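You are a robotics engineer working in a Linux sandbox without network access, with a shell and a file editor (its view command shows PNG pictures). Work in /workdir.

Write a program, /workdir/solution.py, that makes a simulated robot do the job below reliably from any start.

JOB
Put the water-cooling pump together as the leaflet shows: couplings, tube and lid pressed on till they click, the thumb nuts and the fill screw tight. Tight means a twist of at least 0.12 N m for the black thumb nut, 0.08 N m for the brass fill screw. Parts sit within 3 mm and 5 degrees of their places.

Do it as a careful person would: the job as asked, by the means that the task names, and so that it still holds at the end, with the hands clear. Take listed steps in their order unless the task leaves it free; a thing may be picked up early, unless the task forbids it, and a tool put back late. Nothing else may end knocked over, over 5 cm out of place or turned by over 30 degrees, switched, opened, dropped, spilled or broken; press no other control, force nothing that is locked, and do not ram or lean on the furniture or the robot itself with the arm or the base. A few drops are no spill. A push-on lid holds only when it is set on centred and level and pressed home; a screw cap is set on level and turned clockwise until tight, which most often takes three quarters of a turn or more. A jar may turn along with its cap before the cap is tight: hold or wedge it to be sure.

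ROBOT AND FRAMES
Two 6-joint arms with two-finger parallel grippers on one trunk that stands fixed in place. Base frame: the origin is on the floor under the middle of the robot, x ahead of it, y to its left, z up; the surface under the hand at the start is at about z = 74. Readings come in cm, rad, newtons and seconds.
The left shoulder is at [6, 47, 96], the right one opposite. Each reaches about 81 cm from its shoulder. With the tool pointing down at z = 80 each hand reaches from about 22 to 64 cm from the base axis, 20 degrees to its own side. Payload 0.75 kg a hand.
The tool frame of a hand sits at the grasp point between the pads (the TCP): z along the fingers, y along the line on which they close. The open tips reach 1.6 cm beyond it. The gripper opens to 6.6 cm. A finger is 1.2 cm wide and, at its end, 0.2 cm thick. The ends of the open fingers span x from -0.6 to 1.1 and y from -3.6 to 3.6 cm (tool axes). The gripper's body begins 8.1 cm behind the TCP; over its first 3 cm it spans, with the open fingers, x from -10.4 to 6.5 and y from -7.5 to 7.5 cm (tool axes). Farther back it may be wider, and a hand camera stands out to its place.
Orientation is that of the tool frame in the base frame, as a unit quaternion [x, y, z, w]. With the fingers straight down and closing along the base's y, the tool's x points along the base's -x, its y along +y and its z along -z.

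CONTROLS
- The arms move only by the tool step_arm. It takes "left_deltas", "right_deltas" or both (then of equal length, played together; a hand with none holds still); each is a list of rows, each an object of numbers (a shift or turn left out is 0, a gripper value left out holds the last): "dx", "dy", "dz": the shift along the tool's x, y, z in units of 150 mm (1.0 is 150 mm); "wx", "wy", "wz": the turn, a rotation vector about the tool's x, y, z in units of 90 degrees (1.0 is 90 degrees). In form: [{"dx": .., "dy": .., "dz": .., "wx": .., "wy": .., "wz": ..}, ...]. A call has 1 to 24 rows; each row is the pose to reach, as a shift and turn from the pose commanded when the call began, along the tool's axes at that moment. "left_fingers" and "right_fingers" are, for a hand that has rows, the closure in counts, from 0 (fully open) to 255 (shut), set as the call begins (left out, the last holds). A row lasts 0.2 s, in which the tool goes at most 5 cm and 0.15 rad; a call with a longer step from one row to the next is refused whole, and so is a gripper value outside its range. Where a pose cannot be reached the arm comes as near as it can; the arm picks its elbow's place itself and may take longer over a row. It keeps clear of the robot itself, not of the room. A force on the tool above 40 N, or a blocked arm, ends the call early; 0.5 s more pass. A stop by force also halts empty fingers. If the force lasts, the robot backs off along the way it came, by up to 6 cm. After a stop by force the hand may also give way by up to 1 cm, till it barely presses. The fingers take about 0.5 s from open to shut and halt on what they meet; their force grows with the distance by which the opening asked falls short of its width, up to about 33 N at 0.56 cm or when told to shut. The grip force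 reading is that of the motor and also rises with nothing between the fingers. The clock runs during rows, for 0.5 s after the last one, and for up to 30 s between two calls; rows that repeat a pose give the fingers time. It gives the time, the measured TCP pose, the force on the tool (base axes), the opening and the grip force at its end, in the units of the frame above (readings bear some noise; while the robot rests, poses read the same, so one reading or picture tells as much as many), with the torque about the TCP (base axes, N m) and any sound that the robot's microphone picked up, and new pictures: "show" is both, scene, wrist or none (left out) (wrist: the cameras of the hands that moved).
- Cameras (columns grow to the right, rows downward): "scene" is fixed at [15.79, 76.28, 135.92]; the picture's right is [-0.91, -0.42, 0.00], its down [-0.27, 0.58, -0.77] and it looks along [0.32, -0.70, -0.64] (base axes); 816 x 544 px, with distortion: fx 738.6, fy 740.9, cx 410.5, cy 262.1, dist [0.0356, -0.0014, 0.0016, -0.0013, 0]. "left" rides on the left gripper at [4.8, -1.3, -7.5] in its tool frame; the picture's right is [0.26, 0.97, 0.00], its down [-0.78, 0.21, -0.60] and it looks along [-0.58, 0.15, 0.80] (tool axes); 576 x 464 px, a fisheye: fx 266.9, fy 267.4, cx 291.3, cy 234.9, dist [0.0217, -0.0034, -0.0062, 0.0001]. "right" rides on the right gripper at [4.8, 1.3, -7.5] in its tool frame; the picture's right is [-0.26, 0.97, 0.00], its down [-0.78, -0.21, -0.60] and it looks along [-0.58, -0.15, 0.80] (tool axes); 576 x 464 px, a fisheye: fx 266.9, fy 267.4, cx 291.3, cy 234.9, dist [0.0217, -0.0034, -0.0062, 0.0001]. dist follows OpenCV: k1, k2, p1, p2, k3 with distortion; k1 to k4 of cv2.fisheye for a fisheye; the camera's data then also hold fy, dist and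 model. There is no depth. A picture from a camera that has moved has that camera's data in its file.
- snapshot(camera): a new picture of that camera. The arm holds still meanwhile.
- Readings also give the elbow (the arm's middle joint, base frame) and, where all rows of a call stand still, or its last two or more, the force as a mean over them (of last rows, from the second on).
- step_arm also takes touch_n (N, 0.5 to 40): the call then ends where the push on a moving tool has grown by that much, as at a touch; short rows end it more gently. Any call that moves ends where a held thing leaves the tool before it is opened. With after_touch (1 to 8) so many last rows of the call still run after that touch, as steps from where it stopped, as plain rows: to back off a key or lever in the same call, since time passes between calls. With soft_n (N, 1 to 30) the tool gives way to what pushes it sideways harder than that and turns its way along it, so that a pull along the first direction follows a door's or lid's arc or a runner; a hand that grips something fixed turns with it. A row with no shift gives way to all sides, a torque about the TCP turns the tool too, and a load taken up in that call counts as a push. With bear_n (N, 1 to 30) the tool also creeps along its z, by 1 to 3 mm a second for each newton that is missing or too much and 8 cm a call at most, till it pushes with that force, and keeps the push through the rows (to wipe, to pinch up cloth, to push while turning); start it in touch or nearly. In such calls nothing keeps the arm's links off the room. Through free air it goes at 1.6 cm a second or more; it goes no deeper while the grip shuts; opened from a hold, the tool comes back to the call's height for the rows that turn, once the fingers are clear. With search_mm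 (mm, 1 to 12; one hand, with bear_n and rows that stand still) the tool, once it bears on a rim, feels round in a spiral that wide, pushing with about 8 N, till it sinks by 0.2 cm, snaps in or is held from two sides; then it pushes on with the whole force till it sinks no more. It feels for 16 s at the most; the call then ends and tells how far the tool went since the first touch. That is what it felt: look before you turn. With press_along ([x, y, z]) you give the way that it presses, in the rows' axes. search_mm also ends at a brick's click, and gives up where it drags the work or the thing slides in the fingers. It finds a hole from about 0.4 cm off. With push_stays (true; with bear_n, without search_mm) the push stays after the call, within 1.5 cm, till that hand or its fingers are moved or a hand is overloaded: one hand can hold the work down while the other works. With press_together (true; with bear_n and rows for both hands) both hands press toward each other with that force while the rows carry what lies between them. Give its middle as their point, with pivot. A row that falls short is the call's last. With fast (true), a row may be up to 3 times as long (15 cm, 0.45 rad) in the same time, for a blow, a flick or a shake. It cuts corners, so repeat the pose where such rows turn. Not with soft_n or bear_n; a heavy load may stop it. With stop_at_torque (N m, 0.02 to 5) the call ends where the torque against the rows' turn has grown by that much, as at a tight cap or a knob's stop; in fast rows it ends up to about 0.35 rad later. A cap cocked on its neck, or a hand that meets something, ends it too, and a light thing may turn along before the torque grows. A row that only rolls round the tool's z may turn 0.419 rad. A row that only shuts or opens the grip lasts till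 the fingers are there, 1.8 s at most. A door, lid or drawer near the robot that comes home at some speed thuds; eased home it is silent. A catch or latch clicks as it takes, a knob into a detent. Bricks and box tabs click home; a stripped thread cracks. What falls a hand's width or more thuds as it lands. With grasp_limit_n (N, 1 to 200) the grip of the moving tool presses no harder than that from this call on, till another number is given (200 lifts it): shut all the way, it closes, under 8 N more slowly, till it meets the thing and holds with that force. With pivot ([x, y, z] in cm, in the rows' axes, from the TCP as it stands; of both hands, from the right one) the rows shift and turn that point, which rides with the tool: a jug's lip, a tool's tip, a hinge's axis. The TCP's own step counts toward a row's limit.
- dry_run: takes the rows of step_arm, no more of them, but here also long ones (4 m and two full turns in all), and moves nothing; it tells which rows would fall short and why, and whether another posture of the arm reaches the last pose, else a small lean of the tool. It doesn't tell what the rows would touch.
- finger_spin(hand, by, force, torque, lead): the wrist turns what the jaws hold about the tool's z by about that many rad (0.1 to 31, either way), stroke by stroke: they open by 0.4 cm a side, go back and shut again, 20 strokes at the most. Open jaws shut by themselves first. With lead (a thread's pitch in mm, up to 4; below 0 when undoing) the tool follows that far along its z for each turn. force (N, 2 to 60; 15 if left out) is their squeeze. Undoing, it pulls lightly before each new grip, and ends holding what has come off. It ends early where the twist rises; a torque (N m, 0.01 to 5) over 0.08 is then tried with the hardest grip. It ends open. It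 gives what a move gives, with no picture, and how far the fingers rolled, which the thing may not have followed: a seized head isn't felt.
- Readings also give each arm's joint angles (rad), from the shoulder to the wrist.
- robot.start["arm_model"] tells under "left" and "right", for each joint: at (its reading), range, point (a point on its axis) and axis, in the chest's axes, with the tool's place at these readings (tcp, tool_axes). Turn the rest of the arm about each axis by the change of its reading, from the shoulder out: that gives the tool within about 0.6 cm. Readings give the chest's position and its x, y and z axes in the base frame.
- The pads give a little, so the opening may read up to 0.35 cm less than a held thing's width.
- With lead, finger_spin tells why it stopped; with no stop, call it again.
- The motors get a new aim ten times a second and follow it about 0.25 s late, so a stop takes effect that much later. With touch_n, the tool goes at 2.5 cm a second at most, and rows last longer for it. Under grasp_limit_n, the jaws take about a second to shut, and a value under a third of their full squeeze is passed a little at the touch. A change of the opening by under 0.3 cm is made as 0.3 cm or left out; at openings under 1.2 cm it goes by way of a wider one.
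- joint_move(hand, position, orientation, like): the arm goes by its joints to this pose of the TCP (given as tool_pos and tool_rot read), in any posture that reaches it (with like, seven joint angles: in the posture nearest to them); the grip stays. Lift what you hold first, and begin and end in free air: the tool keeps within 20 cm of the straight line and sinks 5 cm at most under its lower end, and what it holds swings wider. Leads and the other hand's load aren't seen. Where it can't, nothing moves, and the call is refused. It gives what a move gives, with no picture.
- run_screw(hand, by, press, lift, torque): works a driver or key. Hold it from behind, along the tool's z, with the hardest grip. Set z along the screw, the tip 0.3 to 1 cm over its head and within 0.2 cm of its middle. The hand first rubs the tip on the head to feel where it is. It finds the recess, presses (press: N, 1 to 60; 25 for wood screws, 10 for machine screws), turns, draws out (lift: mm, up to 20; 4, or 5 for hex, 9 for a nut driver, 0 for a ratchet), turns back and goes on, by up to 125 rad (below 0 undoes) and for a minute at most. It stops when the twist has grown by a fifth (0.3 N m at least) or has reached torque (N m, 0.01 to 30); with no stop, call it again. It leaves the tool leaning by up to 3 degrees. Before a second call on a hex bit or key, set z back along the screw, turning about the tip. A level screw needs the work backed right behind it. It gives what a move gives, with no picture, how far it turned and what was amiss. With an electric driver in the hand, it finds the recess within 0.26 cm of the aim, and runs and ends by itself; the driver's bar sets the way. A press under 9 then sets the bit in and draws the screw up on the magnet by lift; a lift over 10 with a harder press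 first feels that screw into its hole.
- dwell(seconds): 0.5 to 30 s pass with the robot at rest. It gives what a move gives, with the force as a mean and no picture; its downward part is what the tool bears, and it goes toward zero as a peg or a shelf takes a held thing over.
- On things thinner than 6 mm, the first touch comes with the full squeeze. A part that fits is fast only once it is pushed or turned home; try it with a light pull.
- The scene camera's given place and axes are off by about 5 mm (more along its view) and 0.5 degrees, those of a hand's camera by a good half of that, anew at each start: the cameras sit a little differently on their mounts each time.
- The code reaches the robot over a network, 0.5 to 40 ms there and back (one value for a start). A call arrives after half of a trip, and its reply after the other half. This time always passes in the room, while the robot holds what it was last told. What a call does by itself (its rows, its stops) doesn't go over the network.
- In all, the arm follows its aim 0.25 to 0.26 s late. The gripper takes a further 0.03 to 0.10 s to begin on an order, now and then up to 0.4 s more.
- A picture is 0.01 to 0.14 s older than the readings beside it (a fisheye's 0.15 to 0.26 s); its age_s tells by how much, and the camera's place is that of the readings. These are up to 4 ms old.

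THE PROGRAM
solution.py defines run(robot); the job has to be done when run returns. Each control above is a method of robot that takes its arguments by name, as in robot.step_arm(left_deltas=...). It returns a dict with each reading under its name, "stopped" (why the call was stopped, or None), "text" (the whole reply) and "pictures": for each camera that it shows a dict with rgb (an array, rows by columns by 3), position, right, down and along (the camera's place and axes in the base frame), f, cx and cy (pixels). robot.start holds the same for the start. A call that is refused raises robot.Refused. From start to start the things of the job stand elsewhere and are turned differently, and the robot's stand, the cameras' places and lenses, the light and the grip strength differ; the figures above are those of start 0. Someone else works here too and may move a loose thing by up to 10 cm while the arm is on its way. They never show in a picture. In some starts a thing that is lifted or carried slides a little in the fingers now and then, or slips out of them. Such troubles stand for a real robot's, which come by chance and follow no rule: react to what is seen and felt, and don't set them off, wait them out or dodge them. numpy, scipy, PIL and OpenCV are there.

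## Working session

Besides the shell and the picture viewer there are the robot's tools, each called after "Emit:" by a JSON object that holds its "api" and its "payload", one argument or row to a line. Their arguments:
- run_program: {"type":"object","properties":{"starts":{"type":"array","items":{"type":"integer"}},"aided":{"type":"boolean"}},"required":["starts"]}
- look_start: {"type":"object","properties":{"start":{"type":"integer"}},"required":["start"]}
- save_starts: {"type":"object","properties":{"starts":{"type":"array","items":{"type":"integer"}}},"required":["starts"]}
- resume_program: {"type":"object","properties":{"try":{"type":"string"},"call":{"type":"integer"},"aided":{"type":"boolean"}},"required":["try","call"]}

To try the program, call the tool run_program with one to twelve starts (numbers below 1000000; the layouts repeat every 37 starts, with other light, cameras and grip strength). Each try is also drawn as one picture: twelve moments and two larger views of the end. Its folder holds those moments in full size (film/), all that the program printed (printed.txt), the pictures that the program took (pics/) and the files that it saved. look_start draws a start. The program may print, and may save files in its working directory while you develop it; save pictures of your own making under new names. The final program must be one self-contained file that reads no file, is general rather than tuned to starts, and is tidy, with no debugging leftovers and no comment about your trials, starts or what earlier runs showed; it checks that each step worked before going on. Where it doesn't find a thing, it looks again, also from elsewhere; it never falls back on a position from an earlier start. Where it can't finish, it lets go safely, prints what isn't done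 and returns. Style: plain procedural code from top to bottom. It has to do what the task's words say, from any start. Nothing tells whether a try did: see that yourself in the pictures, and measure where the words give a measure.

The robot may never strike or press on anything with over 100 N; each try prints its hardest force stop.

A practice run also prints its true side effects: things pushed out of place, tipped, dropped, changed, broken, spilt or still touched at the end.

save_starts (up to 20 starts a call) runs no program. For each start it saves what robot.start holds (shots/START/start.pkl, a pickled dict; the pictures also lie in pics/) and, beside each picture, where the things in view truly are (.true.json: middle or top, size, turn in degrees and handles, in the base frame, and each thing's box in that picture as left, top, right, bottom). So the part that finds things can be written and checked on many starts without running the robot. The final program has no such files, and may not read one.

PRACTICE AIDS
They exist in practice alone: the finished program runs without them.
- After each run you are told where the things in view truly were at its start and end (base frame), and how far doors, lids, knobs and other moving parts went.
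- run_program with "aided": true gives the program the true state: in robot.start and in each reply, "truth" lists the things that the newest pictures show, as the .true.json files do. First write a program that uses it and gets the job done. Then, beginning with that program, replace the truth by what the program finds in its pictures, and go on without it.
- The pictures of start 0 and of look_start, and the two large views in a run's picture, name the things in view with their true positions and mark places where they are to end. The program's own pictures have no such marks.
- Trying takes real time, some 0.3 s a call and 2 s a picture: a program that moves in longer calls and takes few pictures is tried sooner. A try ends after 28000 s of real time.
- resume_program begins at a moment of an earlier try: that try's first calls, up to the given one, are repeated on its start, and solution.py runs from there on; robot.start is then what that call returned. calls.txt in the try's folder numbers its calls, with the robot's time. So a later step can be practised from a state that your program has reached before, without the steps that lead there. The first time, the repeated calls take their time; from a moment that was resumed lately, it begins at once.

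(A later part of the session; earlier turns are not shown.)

```bash
cd /workdir && cat solution.py && ls && wc -l src/* && cat hx.py
```

```text
import sys; sys.path.insert(0,'/workdir'); import hx
def run(robot):
    hx.SNAP.update(('clicked','squeezed')); hx.LIMIT.update(mishaps=12,t=3600); hx.main(robot)
E.pkl
__pycache__
an1.py
an10.py
an11.py
an12.py
an13.py
an14.py
an15.py
an16.py
an17.py
an18.py
an19.py
an2.py
an20.py
an21.py
an22.py
an23.py
an24.py
an25.py
an26.py
an27.py
an28.py
an29.py
an3.py
an30.py
an31.py
an32.py
an33.py
an34.py
an35.py
an36.py
an36.txt
an37.py
an38.py
an39.py
an4.py
an5.py
an6.py
an7.py
an8.py
an9.py
arms.pkl
c1.txt
c2.txt
cal.pkl
cal0.pkl
cal1.pkl
cal1.py
cal2.py
cal3.py
ck
colours.pkl
dev.py
dv.py
e1.py
e_tmp.py
ed.py
ex.py
exp1.py
exp2.py
hx.py
lay.py
o1.txt
o2.txt
pics
pl.py
pl0.txt
pl1.txt
runs
sh.py
shots
solution.py
src
src_v1
src_v2
src_v3
src_v4
src_v5
src_v6
src_v7
st.py
start0
su.py
sv.py
svcal.pkl
sx.py
t1.py
t10.py
t11.py
t12.py
t13.py
t14.py
t2.py
t20.py
t21.pkl
t21.py
t22.py
t23.py
t24.py
t25.py
t26.py
t3.py
t4.py
t5.py
t6.py
t7.py
t8.py
t9.py
trunk.pkl
v
vw.py
zc.py
zoom.py
zz.py
    89 src/a_geom.py
    75 src/b_models.py
   320 src/c_vision.py
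   138 src/d_arm.py
    91 src/e_move.py
   130 src/f_see.py
   431 src/g_plan.py
   266 src/h_afind.py
   414 src/h_handle.py
   469 src/i_job.py
  2423 total
"""Dev harness: runs src/ with logging, truth comparisons and checkpoints."""
import glob,pickle,sys,time,os,traceback
SRC=os.environ.get('SRC','/workdir/src')
for f in sorted(glob.glob(SRC+'/[a-y]_*.py')): exec(compile(open(f).read(),f,'exec'))
np.set_printoptions(suppress=True,precision=2,linewidth=200)
N=[0];TRUTH={'all':[],'now':[]};LOOKLOG=[];MOVELOG=[];OUT=[None];LAST={}
KIND={'pump body':'body','orange impeller':'impeller','red seal ring':'ring','white pump top':'top','blue strainer':'strainer','black thumb nut':'nut','chrome hose coupling':'coupling','clear reservoir tube':'tube','black reservoir lid':'lid','brass fill screw':'screw','fitting holder':'fitting holder','seal holder':'seal holder'}
def log(*a):
    if OUT[0] is None: OUT[0]=open('log.txt','a')
    print(f"{N[0]:4d}",*[round(float(x),2) if isinstance(x,(float,np.floating)) else x for x in a],file=OUT[0],flush=True)
note=log
_print=print
def print(*a,**k):
    if 'file' in k: return _print(*a,**k)
    log('PRINT',*a);LAST.setdefault('msgs',[]).append(f"{N[0]} "+' '.join(map(str,a)))
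_call=call
def call(control,**a):
    N[0]+=1;r=_call(control,**a);LAST['r']=r;LAST['t']=r.get('t',LAST.get('t'))
    if r.get('truth') and control=='snapshot':
        TRUTH['now']=r['truth']
        for t in r['truth']:
            if t['name']=='pump body': TRUTH['b']=t
    extra=[l for l in r['text'].split('\n') if l and not l.startswith(('t:','left_','right_','chest','left joints','right joints','truth','stops so far'))]
    if control=='step_arm' and (extra or r['stopped']) and not any('torque grew' in x for x in extra): log('  >',[x[:200] for x in extra] or r['stopped'])
    if control=='step_arm':
        h='left' if 'left_deltas' in a else 'right';MOVELOG.append((N[0],h,ARM[h]['q'].copy(),ARM[h]['force'].copy(),ARM[h]['width'],ARM[h]['held']))
    return r
def pose_of(name): return THINGS[name] if name in THINGS else THINGS['body']@frame(MOUNTED[name])
def truth_of(name):
    C=[t for t in TRUTH['now'] if KIND.get(t['name'])==kind(name)]
    return min(C,key=lambda t:norm(np.array(t['centre'])-middle(name,pose_of(name)))) if C else None
def seen(tag,name,*a):
    fresh=LAST['r'].get('pictures');off=at(inv(THINGS['body']),pose_of(name)[:3,3])-SEATS[name]
    if not fresh and tag in SNAP and TRUTH['now']: call('snapshot',camera=STATE['busy']);fresh=True
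    t=truth_of(name) if fresh else None;s=''
    if t and 'b' in TRUTH:
        b=TRUTH['b'];B=frame(b['centre'][:2]+[74],spin(b['yaw']*DEG));p=at(inv(B),t['centre'][:2]+[t['foot_top_z'][0]])-SEATS[name]
        e=tool(STATE['busy'])[:3,:3].T@THINGS['body'][:3,:3]@(off-p)
        s=f"TRUE {p} tilt {t['tilt']} yaw {t['yaw']-b['yaw']:.0f} ERR {e} {STATE['busy']}"
    log(tag,name,off,*a,s)
SNAP=set()
def draw(pic,items,z=2,gamma=.7):
    im=(255*(pic['rgb'][...,::-1]/255.)**gamma).astype(np.uint8)
    im=cv2.resize(im,None,fx=z,fy=z,interpolation=cv2.INTER_CUBIC)
    for k,(sh,T) in enumerate(items):
        e=edges(pic,sh,T,[it for j,it in enumerate(items) if j!=k])
        for u in e['pixels']: cv2.circle(im,tuple(((u+.5)*z-.5).round().astype(int)),1 if z>2 else 0,(255,0,255) if k==0 else (0,255,255),-1)
    return im
def show(pic,*names):
    for d in LOOKLOG[::-1]:
        if d['n']==pic['n']: d.update(after={k:v.copy() for k,v in THINGS.items()},names=names);break
_shoot=shoot;_develop=develop
def shoot(h):
    shot=_shoot(h);a=ARM[h];shot['n']=N[0]
    os.makedirs('raw',exist_ok=True);cv2.imwrite(f'raw/{N[0]:04d}.png',shot['rgb'][:390,:,::-1],[cv2.IMWRITE_PNG_COMPRESSION,1])
    LOOKLOG.append(dict(n=N[0],hand=h,shot={k:v for k,v in shot.items() if k!='rgb'},q=a['q'].copy(),w=a['width'],held=a['held'],grip=a.get('grip'),taken=a.get('taken'),things={k:v.copy() for k,v in THINGS.items()},mounted=dict(MOUNTED),truth=LAST['r'].get('truth')))
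    return shot
def develop(shot):
    pic=_develop(shot);pic['n']=shot.get('n');h=shot['hand']
    for d in LOOKLOG[::-1]:
        if d['n']==pic['n']: d.update(T=pic['T'],tool=pic['T']@inv(ARM[h]['mount']),gain=ARM[h]['gain']);break
    return pic
def survey_shots(run):
    raw(run,10);out=[]
    for d in LAST['looks'][:20]: out.append({**d['shot'],'rgb':cv2.imread(f"/workdir/runs/{run}/raw/{d['n']:04d}.png")[...,::-1],'hand':d['hand'],'q':d['q'],'opening':d['w'],'n':d['n']})
    return out
def state(): return (ARM,THINGS,MOUNTED,LAST_SEEN,OBSTACLES,FAILED,N,TRUTH,TURNED)
def save_logs(): pickle.dump((LOOKLOG,MOVELOG),open('logs.pkl','wb'))
LIMIT={'mishaps':9,'t':3200}
def mark(name):
    if len(LAST.get('msgs',[]))>=LIMIT['mishaps'] or LAST['t']>LIMIT['t']: raise RuntimeError('dev guard')
    log('=====',name,'t',LAST['t'],'cpu',time.process_time());os.makedirs('ck',exist_ok=True)
    pickle.dump((state(),{k:v for k,v in STATE.items() if k!='robot'}),open(f"ck/{N[0]}_{LAST['t']:.1f}_{ARM['left']['q'].sum()+ARM['right']['q'].sum():.3f}.pkl",'wb'));save_logs()
def restore(f):
    old,st=pickle.load(open(f,'rb'));STATE.update(st)
    for a,b in zip(state(),old): a.clear();a.update(b) if isinstance(a,dict) else a.extend(b)
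def resume(robot):
    STATE['robot']=robot;s=robot.start;LAST['t']=s['t'];LAST['r']=s
    for f in sorted(glob.glob('/workdir/runs/*/ck/*.pkl'),key=lambda f:abs(float(os.path.basename(f).split('_')[1])-s['t']))[:20]:
        restore(f)
        if all(norm(forward(h,ARM[h]['q'])[:3,3]-s[h+'_tool_pos'])<.1 for h in HANDS): log('resumed',f);return
    raise SystemExit('no checkpoint')
def main(robot,upto=None):
    try:
        if robot.start['t']>0: resume(robot);assemble();finish()
        else: run(robot)
    except Exception: log('CRASH',traceback.format_exc());_print(traceback.format_exc()[-400:])
    save_logs();log('END t',LAST['t'],'cpu',time.process_time())
    _print(len(MOUNTED),'mounted;',len(LAST.get('msgs',[]))-1,'mishaps')
def raw(run,n,after=True):
    if LAST.get('run')!=run:
        LAST['run']=run;LAST['looks']=pickle.load(open(f'/workdir/runs/{run}/logs.pkl','rb'))[0]
        restore(max(glob.glob(f'/workdir/runs/{run}/ck/*.pkl'),key=lambda f:int(os.path.basename(f).split('_')[0])))
    d=min(LAST['looks'],key=lambda d:abs(d['n']-n));rgb=cv2.imread(f"/workdir/runs/{run}/raw/{d['n']:04d}.png")[...,::-1]
    pic=prepare({**d['shot'],'rgb':rgb},d['gain']);pic.update(T=d['T'],hand=d['hand'],q=d['q'],n=d['n']);hide_fingers(pic,d['tool'],d['w'])
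    THINGS.clear();THINGS.update(d.get('after',d['things']) if after else d['things']);MOUNTED.clear();MOUNTED.update(d['mounted'])
    ARM[d['hand']].update(q=d['q'],width=d['w'],held=d['held'],grip=d['grip'],taken=d['taken']);return pic,d
```

```bash
cd /workdir && cat src/a_geom.py src/b_models.py src/d_arm.py src/e_move.py src/f_see.py
```

```text
import contextlib
import functools
import itertools
import re
import time

import cv2
import numpy as np
from scipy.spatial.transform import Rotation

cv2.setNumThreads(1)

X, Y, Z = np.eye(3)
DEG = np.pi / 180
YAWS = np.arange(24) * 15 * DEG


# ---------------------------------------------------------------- geometry

def norm(v):
    return float(np.linalg.norm(v))


def unit(v):
    return v / (np.linalg.norm(v, axis=-1, keepdims=True) + 1e-12)


def rot(w):
    return cv2.Rodrigues(np.asarray(w, float))[0]


def rotvec(R):
    return Rotation.from_matrix(R).as_rotvec()


def frame(p=(0, 0, 0), R=None):
    T = np.eye(4)
    T[:3, 3] = p
    if R is not None:
        T[:3, :3] = R
    return T


def inv(T):
    return frame(-T[:3, :3].T @ T[:3, 3], T[:3, :3].T)


def at(T, points):
    return np.asarray(points, float) @ T[:3, :3].T + T[:3, 3]


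def shifted(T, d):
    return frame(T[:3, 3] + d, T[:3, :3])


def twisted(T, twist, centre):
    """T turned by twist[3:] about centre, then shifted by twist[:3]."""
    R = rot(twist[3:])
    return frame(centre + twist[:3] + R @ (T[:3, 3] - centre), R @ T[:3, :3])


def gap(A, B):
    """Shift and turn that lead from pose A to pose B."""
    return np.r_[B[:3, 3] - A[:3, 3], rotvec(B[:3, :3] @ A[:3, :3].T)]


def align(a, b):
    """The smallest rotation that turns direction a into b."""
    axis = np.cross(a, b)
    if norm(axis) < 1e-9 and a @ b < 0:
        return rot(unit(np.cross(a, X if abs(a[0]) < 0.9 else Y)) * np.pi)
    return rot(unit(axis) * np.arctan2(norm(axis), a @ b))


def heading(v):
    return float(np.arctan2(v[1], v[0]))


def way(angle):
    return np.array([np.cos(angle), np.sin(angle), 0.0])


def wrap(angle):
    return (angle + np.pi) % (2 * np.pi) - np.pi


def angle_between(a, b):
    return float(np.arctan2(norm(np.cross(a, b)), a @ b))


# ---------------------------------------------------------------- the parts (cm, z up, foot at z = 0)

MAT, BESIDE_MAT = np.array([[100.0, 140, 117], [169, 157, 134]])
# Colour facing up, colour facing sideways, and how much of the brightness is mere reflection.
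LOOKS = {
    "black": (52, 53, 55, 22, 29, 25, 0),
    "hole": (32, 33, 33, 28, 31, 30, 0),
    "pit": (88, 89, 87, 88, 89, 87, 0),
    "white": (203, 204, 201, 125, 137, 128, 0),
    "steel": (175, 175, 175, 100, 140, 117, 0.5),
    "bright": (175, 175, 175, 45, 45, 45, 0),
    "chrome": (160, 161, 160, 105, 130, 115, 1),
    "brass": (175, 140, 58, 80, 86, 31, 0.6),
    "orange": (202, 129, 64, 100, 60, 19, 0),
    "brown": (79, 43, 14, 79, 43, 14, 0),
    "red": (158, 58, 54, 106, 38, 37, 0),
    "blue": (62, 104, 173, 30, 58, 95, 0),
    "mesh": (66, 88, 88, 58, 79, 80, 0),
    "clear": (126, 148, 146, 110, 138, 128, 0.3),
    "pink": (168, 120, 131, 95, 60, 67, 0),
}


def box(length, width, z0, z1, look):
    half = np.array([length / 2, width / 2, 0])
    return {"low": -half + z0 * Z, "high": half + z1 * Z, "look": look}


def drum(diameter, z0, z1, look, xy=(0, 0), bore=0.0):
    return {"r": diameter / 2, "bore": bore / 2, "z": (z0, z1), "xy": np.array(xy, float), "look": look}


def spot(diameter, z, look, xy=(0, 0)):
    return drum(diameter, z, z, look, xy)


STUDS = [(6.1, 1.9), (-6.1, -1.9), (6.1, -1.9), (-6.1, 1.9)]
PORTS = [(3.0, 1.5), (3.0, -1.5)]
WELL = (-1.8, 0.0)
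SHAPES = {
    "body": [box(15.92, 8.7, 0.52, 0.53, "steel"), box(14, 5.6, 0.53, 4.05, "black"),
             drum(4.13, 4.05, 4.48, "bright", WELL, 3.53)] + [drum(0.45, 4.05, 6.9, "chrome", xy) for xy in STUDS],
    "top": [box(14, 5.6, 0, 2.19, "white"), drum(3.77, 2.19, 3.2, "white", WELL), spot(1.67, 3.201, "pit", WELL),
            drum(3.9, 2.39, 2.67, "red", WELL)] + [spot(0.62, 2.191, "hole", xy) for xy in STUDS]
           + [spot(1.08, 2.191, "pit", xy) for xy in PORTS],
    "impeller": [drum(2.79, 0, 1.35, "black"), drum(3.43, 1.35, 2.33, "orange"), spot(1.14, 2.331, "brown")],
    "ring": [drum(4.93, 0, 0.37, "red", bore=4.18)],
    "nut": [drum(1.56, 0, 1.39, "black")],
    "coupling": [drum(0.92, 0, 0.81, "chrome"), drum(1.71, 0.81, 2.07, "chrome"), drum(1.01, 2.07, 3.5, "chrome"),
                 spot(0.73, 3.501, "hole")],
    "strainer": [drum(1.6, 0, 1.26, "blue"), drum(1.55, 1.26, 5.0, "mesh"), drum(1.6, 5.0, 5.52, "blue")],
    "tube": [drum(4.86, 0, 1.23, "black", bore=4.03), drum(4.6, 1.23, 9.02, "clear", bore=4.3)],
    "lid": [drum(3.7, 0, 0.82, "black", bore=1.31), drum(4.9, 0.82, 2.08, "black", bore=1.31)],
    "screw": [drum(1.15, 0, 0.8, "brass"), drum(2.12, 0.8, 2.0, "brass")],
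    "seal holder": [box(6.8, 6.8, 0, 0.4, "pink"), box(1.6, 6.8, 0.4, 1.28, "pink"), drum(1.6, 1.28, 1.8, "pink")],
    "fitting holder": [box(19, 4, 0, 0.36, "pink")] + [
        drum(outer, 0.36, 1.31, "pink", (x, 0), inner)
        for x, outer, inner in ((-7.27, 1.92, 1.05), (-2.42, 1.92, 1.09), (2.43, 2.54, 1.72), (7.27, 2.13, 1.29))],
}

# The finger on the tool's +y side, with y counted from its pad.
FINGER_LINES = [((0.835, 0, 1.6), (-0.13, 0, 1.6), 8, 0.12, 0.85),
                ((-0.13, 0, 1.6), (-2.396, 0.61, -4.8), 16, 0.03, 0.7),
                ((0.835, 0.23, 1.6), (1.828, 2.21, -3.2), 16, 0.03, 0.7)]
FINGER_BODIES = [[(0.835, 0, 1.6), (-0.13, 0, 1.6), (0.835, 0.23, 1.6), (-0.13, 0.23, 1.6), (1.9, 0.5, -3.4),
                  (1.9, 2.25, -3.3), (-2.36, 0.61, -4.8), (-2.36, 2.6, -4.8)],
                 [(x, y, z) for y in (0.6, 2.6) for x, z in ((1.9, -3.4), (2.65, -4.0), (2.85, -4.8), (1, -5))],
                 [(x, y, z) for y in (0.6, 3.0) for x, z in ((2.4, -5.2), (2.4, -7.5), (-2.3, -7.5), (-2.3, -4.8))]]

# Per joint: the sag under gravity, the lag from friction, errors too small to correct (rad), and N cm per rad.
SAG = np.array([0, 7.5, -4.5, 0, 3, 0]) / 1000
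FRICTION = np.array([5.5, 12, 8.5, 4, 4, 4.5]) / 1000
SLACK = np.array([0.8, 1.2, 1.8, 2, 2, 4]) / 1000
STIFFNESS = np.array([60, 265, 227, 10, 37, 10]) * 100.0

# ---------------------------------------------------------------- arm models

HANDS = ("left", "right")
JOINTS = [0, 1, 3, 4, 5, 6]
OPEN = 6.6
ARM = {}


def other(hand):
    return HANDS[1 - HANDS.index(hand)]


def spin(angle):
    c, s = np.cos(angle), np.sin(angle)
    return np.array([[c, -s, 0], [s, c, 0], [0, 0, 1]])


def nod(angle):
    c, s = np.cos(angle), np.sin(angle)
    return np.array([[c, 0, s], [0, 1, 0], [-s, 0, c]])


def pointing(yaw, pitch=0.0):
    """Fingers down with the camera looking along yaw; pitch lifts the fingertips that way."""
    return spin(yaw) @ nod(np.pi - pitch)


def read_arm_model(start, hand):
    model = start["arm_model"][hand]
    points = np.array(model["point"])[JOINTS] + start["chest position"]
    upper, sign = points[2] - points[1], np.sign(model["axis"][0][2])
    signs = np.array([sign, 1, 1, sign, 1, sign])
    ARM[hand] = {
        "shoulder": points[1], "signs": signs, "range": np.sort(np.array(model["range"])[JOINTS] * signs[:, None]),
        "links": (norm(upper), norm(points[4] - points[2]),
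                  norm(np.array(model["tcp"]) + start["chest position"] - points[4])),
        "crank": angle_between(upper, Z) * np.sign(upper @ way(sign * model["at"][0])) - model["at"][1],
        "zero": np.zeros(6), "held": None, "gain": np.ones(3)}


def forward(hand, q):
    arm = ARM[hand]
    base = spin(q[0])
    forearm = base @ nod(q[1] + q[2])
    R = forearm @ spin(q[3]) @ nod(q[4]) @ spin(q[5])
    upper = base @ nod(q[1] + arm["crank"])[:, 2]
    return frame(arm["shoulder"] + np.array([upper, forearm[:, 2], R[:, 2]]).T @ arm["links"], R)


def backward(hand, T):
    """Joint angles for a tool pose, elbow up and wrist bent down; stretched where it is too far."""
    arm = ARM[hand]
    a, b, c = arm["links"]
    wrist = T[:3, 3] - c * T[:3, 2] - arm["shoulder"]
    span = norm(wrist)
    bend = np.arccos(np.clip((span ** 2 - a * a - b * b) / (2 * a * b), -1, 1))
    upper = np.arccos(wrist[2] / span) - np.arctan2(b * np.sin(bend), a + b * np.cos(bend))
    R = (spin(heading(wrist)) @ nod(upper + bend)).T @ T[:3, :3]
    return np.array([heading(wrist), upper - arm["crank"], bend + arm["crank"], np.arctan2(R[1, 2], R[0, 2]),
                     np.arccos(np.clip(R[2, 2], -1, 1)), np.arctan2(R[2, 1], -R[2, 0])])


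def jacobian(hand, q):
    T = forward(hand, q)
    return np.array([gap(T, forward(hand, q + 1e-4 * e)) / 1e-4 for e in np.eye(6)]).T


def joints_for(hand, T, margin=0.03):
    """The motor angles that truly put the tool at T, or None where that is out of reach."""
    true = backward(hand, T)
    q = true - ARM[hand]["zero"]
    low, high = ARM[hand]["range"].T
    within = (q > low + margin).all() and (q < high - margin).all()
    return q if within and 0.4 < q[2] < 2.7 and true[2] > 0.25 and q[4] > 0.15 and abs(q[3]) < 2 else None


def tool(hand):
    """Where the tool truly is, by the last reading."""
    return forward(hand, ARM[hand]["q"] + ARM[hand]["zero"])


def radial(hand, p):
    return heading(p - ARM[hand]["shoulder"])


def stretch(hand, p):
    return norm((p - ARM[hand]["shoulder"])[:2])


def adjust(sightings, poses, hands):
    """Finds the motors' zero errors, the cameras' mounts and the poses of things on the table.

    A sighting is (hand, motor angles, key of the thing, its pose in the camera's frame, information).
    """
    keys = sorted({s[2] for s in sightings})
    start = {h: 12 * i for i, h in enumerate(hands)}
    start.update({k: 12 * len(hands) + 3 * i for i, k in enumerate(keys)})
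    x = np.zeros(12 * len(hands) + 3 * len(keys))
    spread = np.r_[[0.03, 0.012, 0.012, 0.04, 0.04, 0.04, 0.025, 0.02, 0.035, 0.004, 0.004, 0.004] * len(hands),
                   [5, 5, 0.5] * len(keys)]
    for h in hands:
        x[start[h]:start[h] + 6] = ARM[h]["zero"]

    def mount(h, v):
        return twisted(ARM[h]["seen mount"], v, np.zeros(3))

    def thing(k, v):
        return twisted(poses[k], np.r_[v[:2], 0, 0, 0, v[2]], poses[k][:3, 3])

    def miss(s, v):
        camera = forward(s[0], s[1] + v[:6]) @ mount(s[0], v[6:12])
        return gap(s[3], inv(camera) @ thing(s[2], v[12:]))

    for robust in (30, 10, 4, 3, 3):
        H, g = np.diag(spread ** -2.0), -x / spread ** 2
        for s in sightings:
            index = np.r_[start[s[0]] + np.arange(12), start[s[2]] + np.arange(3)]
            r = miss(s, x[index])
            J = np.array([miss(s, x[index] + 1e-5 * e) - r for e in np.eye(15)]).T / 1e-5
            W = s[4] / (1 + r @ s[4] @ r / robust ** 2)
            H[np.ix_(index, index)] += J.T @ W @ J
            g[index] -= J.T @ W @ r
        x += np.linalg.solve(H, g)
    for h in hands:
        ARM[h]["zero"] = x[start[h]:start[h] + 6]
        ARM[h]["mount"] = mount(h, x[start[h] + 6:start[h] + 12])
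    return {k: thing(k, x[start[k]:start[k] + 3]) for k in keys}


def sighting(pic, key, T, cov):
    """What a fit tells about a thing's pose, in the frame of the camera."""
    turn = np.kron(np.eye(2), pic["T"][:3, :3].T)
    seen = inv(pic["T"]) @ T
    wobble = np.vstack([np.cross(np.eye(3), seen[:3, 3]).T, np.eye(3)]) * 0.002
    cov = turn @ cov @ turn.T + wobble @ wobble.T + np.diag([0.03, 0.03, 0.03, 0.002, 0.002, 0.002]) ** 2
    return pic["hand"], pic["q"], key, seen, np.linalg.inv(cov)


# ---------------------------------------------------------------- moving the arms

STATE = {"clicked": False}


class Mishap(Exception):
    """A step did not go as planned."""


def read(reply):
    for hand in HANDS:
        if hand + "_tool_pos" in reply:
            arm = ARM[hand]
            turn = Rotation.from_quat(reply[hand + "_tool_rot"]).as_matrix()
            arm["q"] = backward(hand, frame(reply[hand + "_tool_pos"], turn))
            arm["width"] = reply[hand + "_gripper_width"]
            arm["force"] = np.array(reply[hand + "_wrist_force"])
            if arm["held"]:
                THINGS[arm["held"]] = tool(hand) @ arm["grip"]


def call(control, **args):
    try:
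        reply = getattr(STATE["robot"], control)(**args)
    except STATE["robot"].Refused as refusal:
        raise Mishap("the robot refused a call: %s" % refusal) from None
    read(reply)
    STATE["clicked"] |= bool(re.search(r"heard:.*(snap|click)", reply["text"]))
    return reply


def row(base, T):
    d = inv(base) @ T
    values = np.r_[d[:3, 3] / 15, rotvec(d[:3, :3]) / (90 * DEG)]
    return dict(zip(("dx", "dy", "dz", "wx", "wy", "wz"), map(float, values)))


def play(hand, aims, **options):
    """Sends a list of motor aims as rows. Returns the last reply."""
    arm, last, poses = ARM[hand], forward(hand, ARM[hand]["aim"]), []
    for aim in aims:
        T = forward(hand, aim)
        step = gap(last, T)
        parts = int(max(norm(step[:3]) / 4.5, norm(step[3:]) / 0.14)) + 1
        poses += [twisted(last, step * (k + 1) / parts, last[:3, 3]) for k in range(parts)]
        last = T
    show = options.pop("show", "none")
    for first in range(0, len(poses), 24):
        base, chunk = forward(hand, arm["aim"]), poses[first:first + 24]
        reply = call("step_arm", **{hand + "_deltas": [row(base, T) for T in chunk]},
                     show=show if first + 24 >= len(poses) else "none", **options)
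        arm["aim"] = backward(hand, chunk[-1])
        short = re.search(r"short by ([\d.]+) cm", reply["text"])
        if short and float(short[1]) < 1.5 and not reply["stopped"]:
            arm["aim"] = arm["q"] - SAG
        elif short or reply["stopped"]:
            arm["aim"] = arm["q"].copy()
            raise Mishap(reply["stopped"] or "a pose is out of reach")
    return reply


def between(hand, A, B, share, arc):
    """A pose on the way from A to B: on the straight line, or on the arc that the joints make."""
    T = forward(hand, (1 - share) * backward(hand, A) + share * backward(hand, B))
    return T if arc else frame((1 - share) * A[:3, 3] + share * B[:3, 3], T[:3, :3])


def move(hand, T, pace=3.0, free=True, arc=False, **options):
    """Takes the tool to T, aiming each joint beyond its goal by what friction holds back."""
    arm, start = ARM[hand], tool(hand)
    turn = np.abs(backward(hand, T) - backward(hand, start)).max()
    length = max(norm(gap(start, T)[:3]) / pace, turn / (0.05 * pace), 0.1)
    times = np.linspace(0, 1, int(np.ceil(length * 1.4 + 0.8)) + 1)[1:]
    settled, side, aims = arm["q"].copy(), np.zeros(6), []
    for s in 0.6 * np.sin(times * np.pi / 2) + 0.4 * times * (2 - times):
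        q = backward(hand, between(hand, start, T, s, arc)) - arm["zero"]
        moves = np.abs(q - settled) > SLACK
        side, settled = np.where(moves, np.sign(q - settled), side), np.where(moves, q, settled)
        aims.append(q - SAG + side * FRICTION)
    reply = play(hand, aims + [aims[-1], q - SAG if free else aims[-1]], **options)
    if free:
        arm["aim"] += np.clip(arm["q"] - q, -0.02, 0.02) * np.where(side, 0.5, 0.2)
    return reply


def pressing(hand, T, force):
    """The motor aims with which the tool, stopped at T, pushes straight down with this force."""
    q = backward(hand, T)
    extra = -force * jacobian(hand, q)[2] / STIFFNESS
    return q - ARM[hand]["zero"] - SAG + extra + np.sign(extra) * FRICTION * [0, 1, 1, 0, 0, 0]

# ---------------------------------------------------------------- the things on the table

TABLE = 74.0
THINGS = {}
MOUNTED = {}
TURNED = {}
LAST_SEEN = {}
HUNCHES = {}
UNSEEN = set()


def kind(name):
    return name.rstrip("0123456789 ")


def raised(shape, offset):
    return [{**s, "low": s["low"] + offset, "high": s["high"] + offset} if "low" in s else
            {**s, "xy": s["xy"] + offset[:2], "z": (s["z"][0] + offset[2], s["z"][1] + offset[2])} for s in shape]


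def shape_of(name):
    """A thing's solids; the body's include every part that is mounted on it."""
    parts = MOUNTED.items() if name == "body" else ()
    return SHAPES[kind(name)] + [s for part, seat in parts for s in raised(SHAPES[kind(part)], seat)]


def bounds(shape):
    """Middle and radius of a ball around a shape."""
    low = np.min([s["low"] if "low" in s else np.r_[s["xy"] - s["r"], s["z"][0]] for s in shape], 0)
    high = np.max([s["high"] if "low" in s else np.r_[s["xy"] + s["r"], s["z"][1]] for s in shape], 0)
    return (low + high) / 2, norm(high - low) / 2


def middle(name, T=None):
    return at(THINGS[name] if T is None else T, bounds(shape_of(name))[0])


def forget(name):
    LAST_SEEN[name] = THINGS.pop(name)
    HUNCHES.pop(name, None)
    for arm in ARM.values():
        if arm["held"] == name:
            arm["held"] = None


def around(T, centre, sideways, height, tilt, turn):
    return T, centre, np.diag([sideways, sideways, height, tilt, tilt, turn]) ** 2


def neighbours(pic, name, T):
    """The other things that overlap this one in the picture."""
    eye, near = pic["T"][:3, 3], []

    def cone(thing, pose):
        ray = middle(thing, pose) - eye
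        return ray, np.arcsin(min(1.0, bounds(shape_of(thing))[1] / norm(ray)))

    ray, size = cone(name, T)
    for thing, pose in THINGS.items():
        other_ray, other_size = cone(thing, pose)
        if thing != name and angle_between(ray, other_ray) < size + other_size:
            near.append((shape_of(thing), pose))
    return near


def shoot(hand):
    """A picture from the hand's camera, with the readings that go with it."""
    time.sleep(0.5)  # a picture is older than the readings beside it, so the arm has to be at rest
    shot = call("snapshot", camera=hand)["pictures"][hand]
    return {**shot, "hand": hand, "q": ARM[hand]["q"], "opening": ARM[hand]["width"]}


def develop(shot):
    """The picture balanced, placed by the calibrated arm, and with the fingers blanked."""
    hand, arm, gain = shot["hand"], ARM[shot["hand"]], balance(shot["rgb"])
    if gain is not None:
        arm["gain"] = gain
    T = forward(hand, shot["q"] + arm["zero"])
    pic = {**prepare(shot, arm["gain"]), "hand": hand, "q": shot["q"], "T": T @ arm["mount"]}
    hide_fingers(pic, T, shot["opening"])
    return pic


def look(hand):
    return develop(shoot(hand))


def in_view(hand, T, points):
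    """Which points the hand's camera would see, past the open fingers, with the tool at T."""
    camera = {**ARM[hand]["camera"], "T": T @ ARM[hand]["mount"]}
    return is_free(camera, project(camera, points))


def find_mount(hand, shots):
    """Finds where the camera sits on the hand, from the open fingers in the mean of its pictures."""
    arm, mean = ARM[hand], np.mean([shot["rgb"] for shot in shots], 0)
    arm["gain"] = np.median([gain for shot in shots for gain in [balance(shot["rgb"])] if gain is not None], 0)
    pic, bare = (prepare({**shots[0], "rgb": rgb}, arm["gain"]) for rgb in (mean, np.maximum(mean, 70 / arm["gain"])))
    given, model = forward(hand, shots[0]["q"]), finger_edges(OPEN)
    prior = around(given, pic["T"][:3, 3], 0.25, 0.25, 0.005, 0.005)
    starts = [slide(bare, model, shifted(given, depth * pic["T"][:3, 2]), 24)[1] for depth in (-0.6, 0, 0.6)]
    T = max((fit(bare, model, start, prior, reaches=(12, 6, 3)) for start in starts), key=lambda found: found[1])[0]
    T, score, _, _ = fit(pic, model, T, prior, reaches=(2, 2))
    note("mount", hand, score, gap(inv(given) @ pic["T"], inv(T) @ pic["T"]) * [1, 1, 1, 57, 57, 57])
    arm["mount"] = arm["seen mount"] = inv(T) @ pic["T"]
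    hide_fingers(pic, T, OPEN)
    arm["camera"] = {key: pic[key] for key in ("f", "fy", "cx", "cy", "dist")}
    coarse = np.indices(pic["free"].shape)[::-1, ::2, ::2].transpose(1, 2, 0) + 0.5
    arm["camera"].update(free=cv2.erode(pic["free"], np.ones((21, 21), np.uint8)), rays=rays({**pic, "T": frame()}, coarse))


def refit(pic, name, T, spread, reach=0):
    """Pose, score, edge count and covariance of a thing that is about at T."""
    shape, near = shape_of(name), neighbours(pic, name, T)
    prior = around(T, middle(name, T), *spread)
    if reach:
        T = slide(pic, shape, T, reach, near)[1]
    return fit(pic, shape, T, prior, near)


def relocate(pic, name, P, spread, reach):
    """As refit, for a resting thing that may also have been turned a little."""
    best = refit(pic, name, P, spread, reach)
    for turn in (0.08, -0.08, 0.17, -0.17) if kind(name) in OBLONG or not stance(P) else ():
        if best[1] < CONVINCING[kind(name)]:
            T = refit(pic, name, twisted(P, np.r_[0, 0, 0, turn * Z], middle(name, P)), spread, reach)[0]
            best = max(best, refit(pic, name, twisted(P, gap(P, T) * [1, 1, 0, 0, 0, 1], P[:3, 3]), spread, 6),
                       key=lambda found: found[1])
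    return best
```

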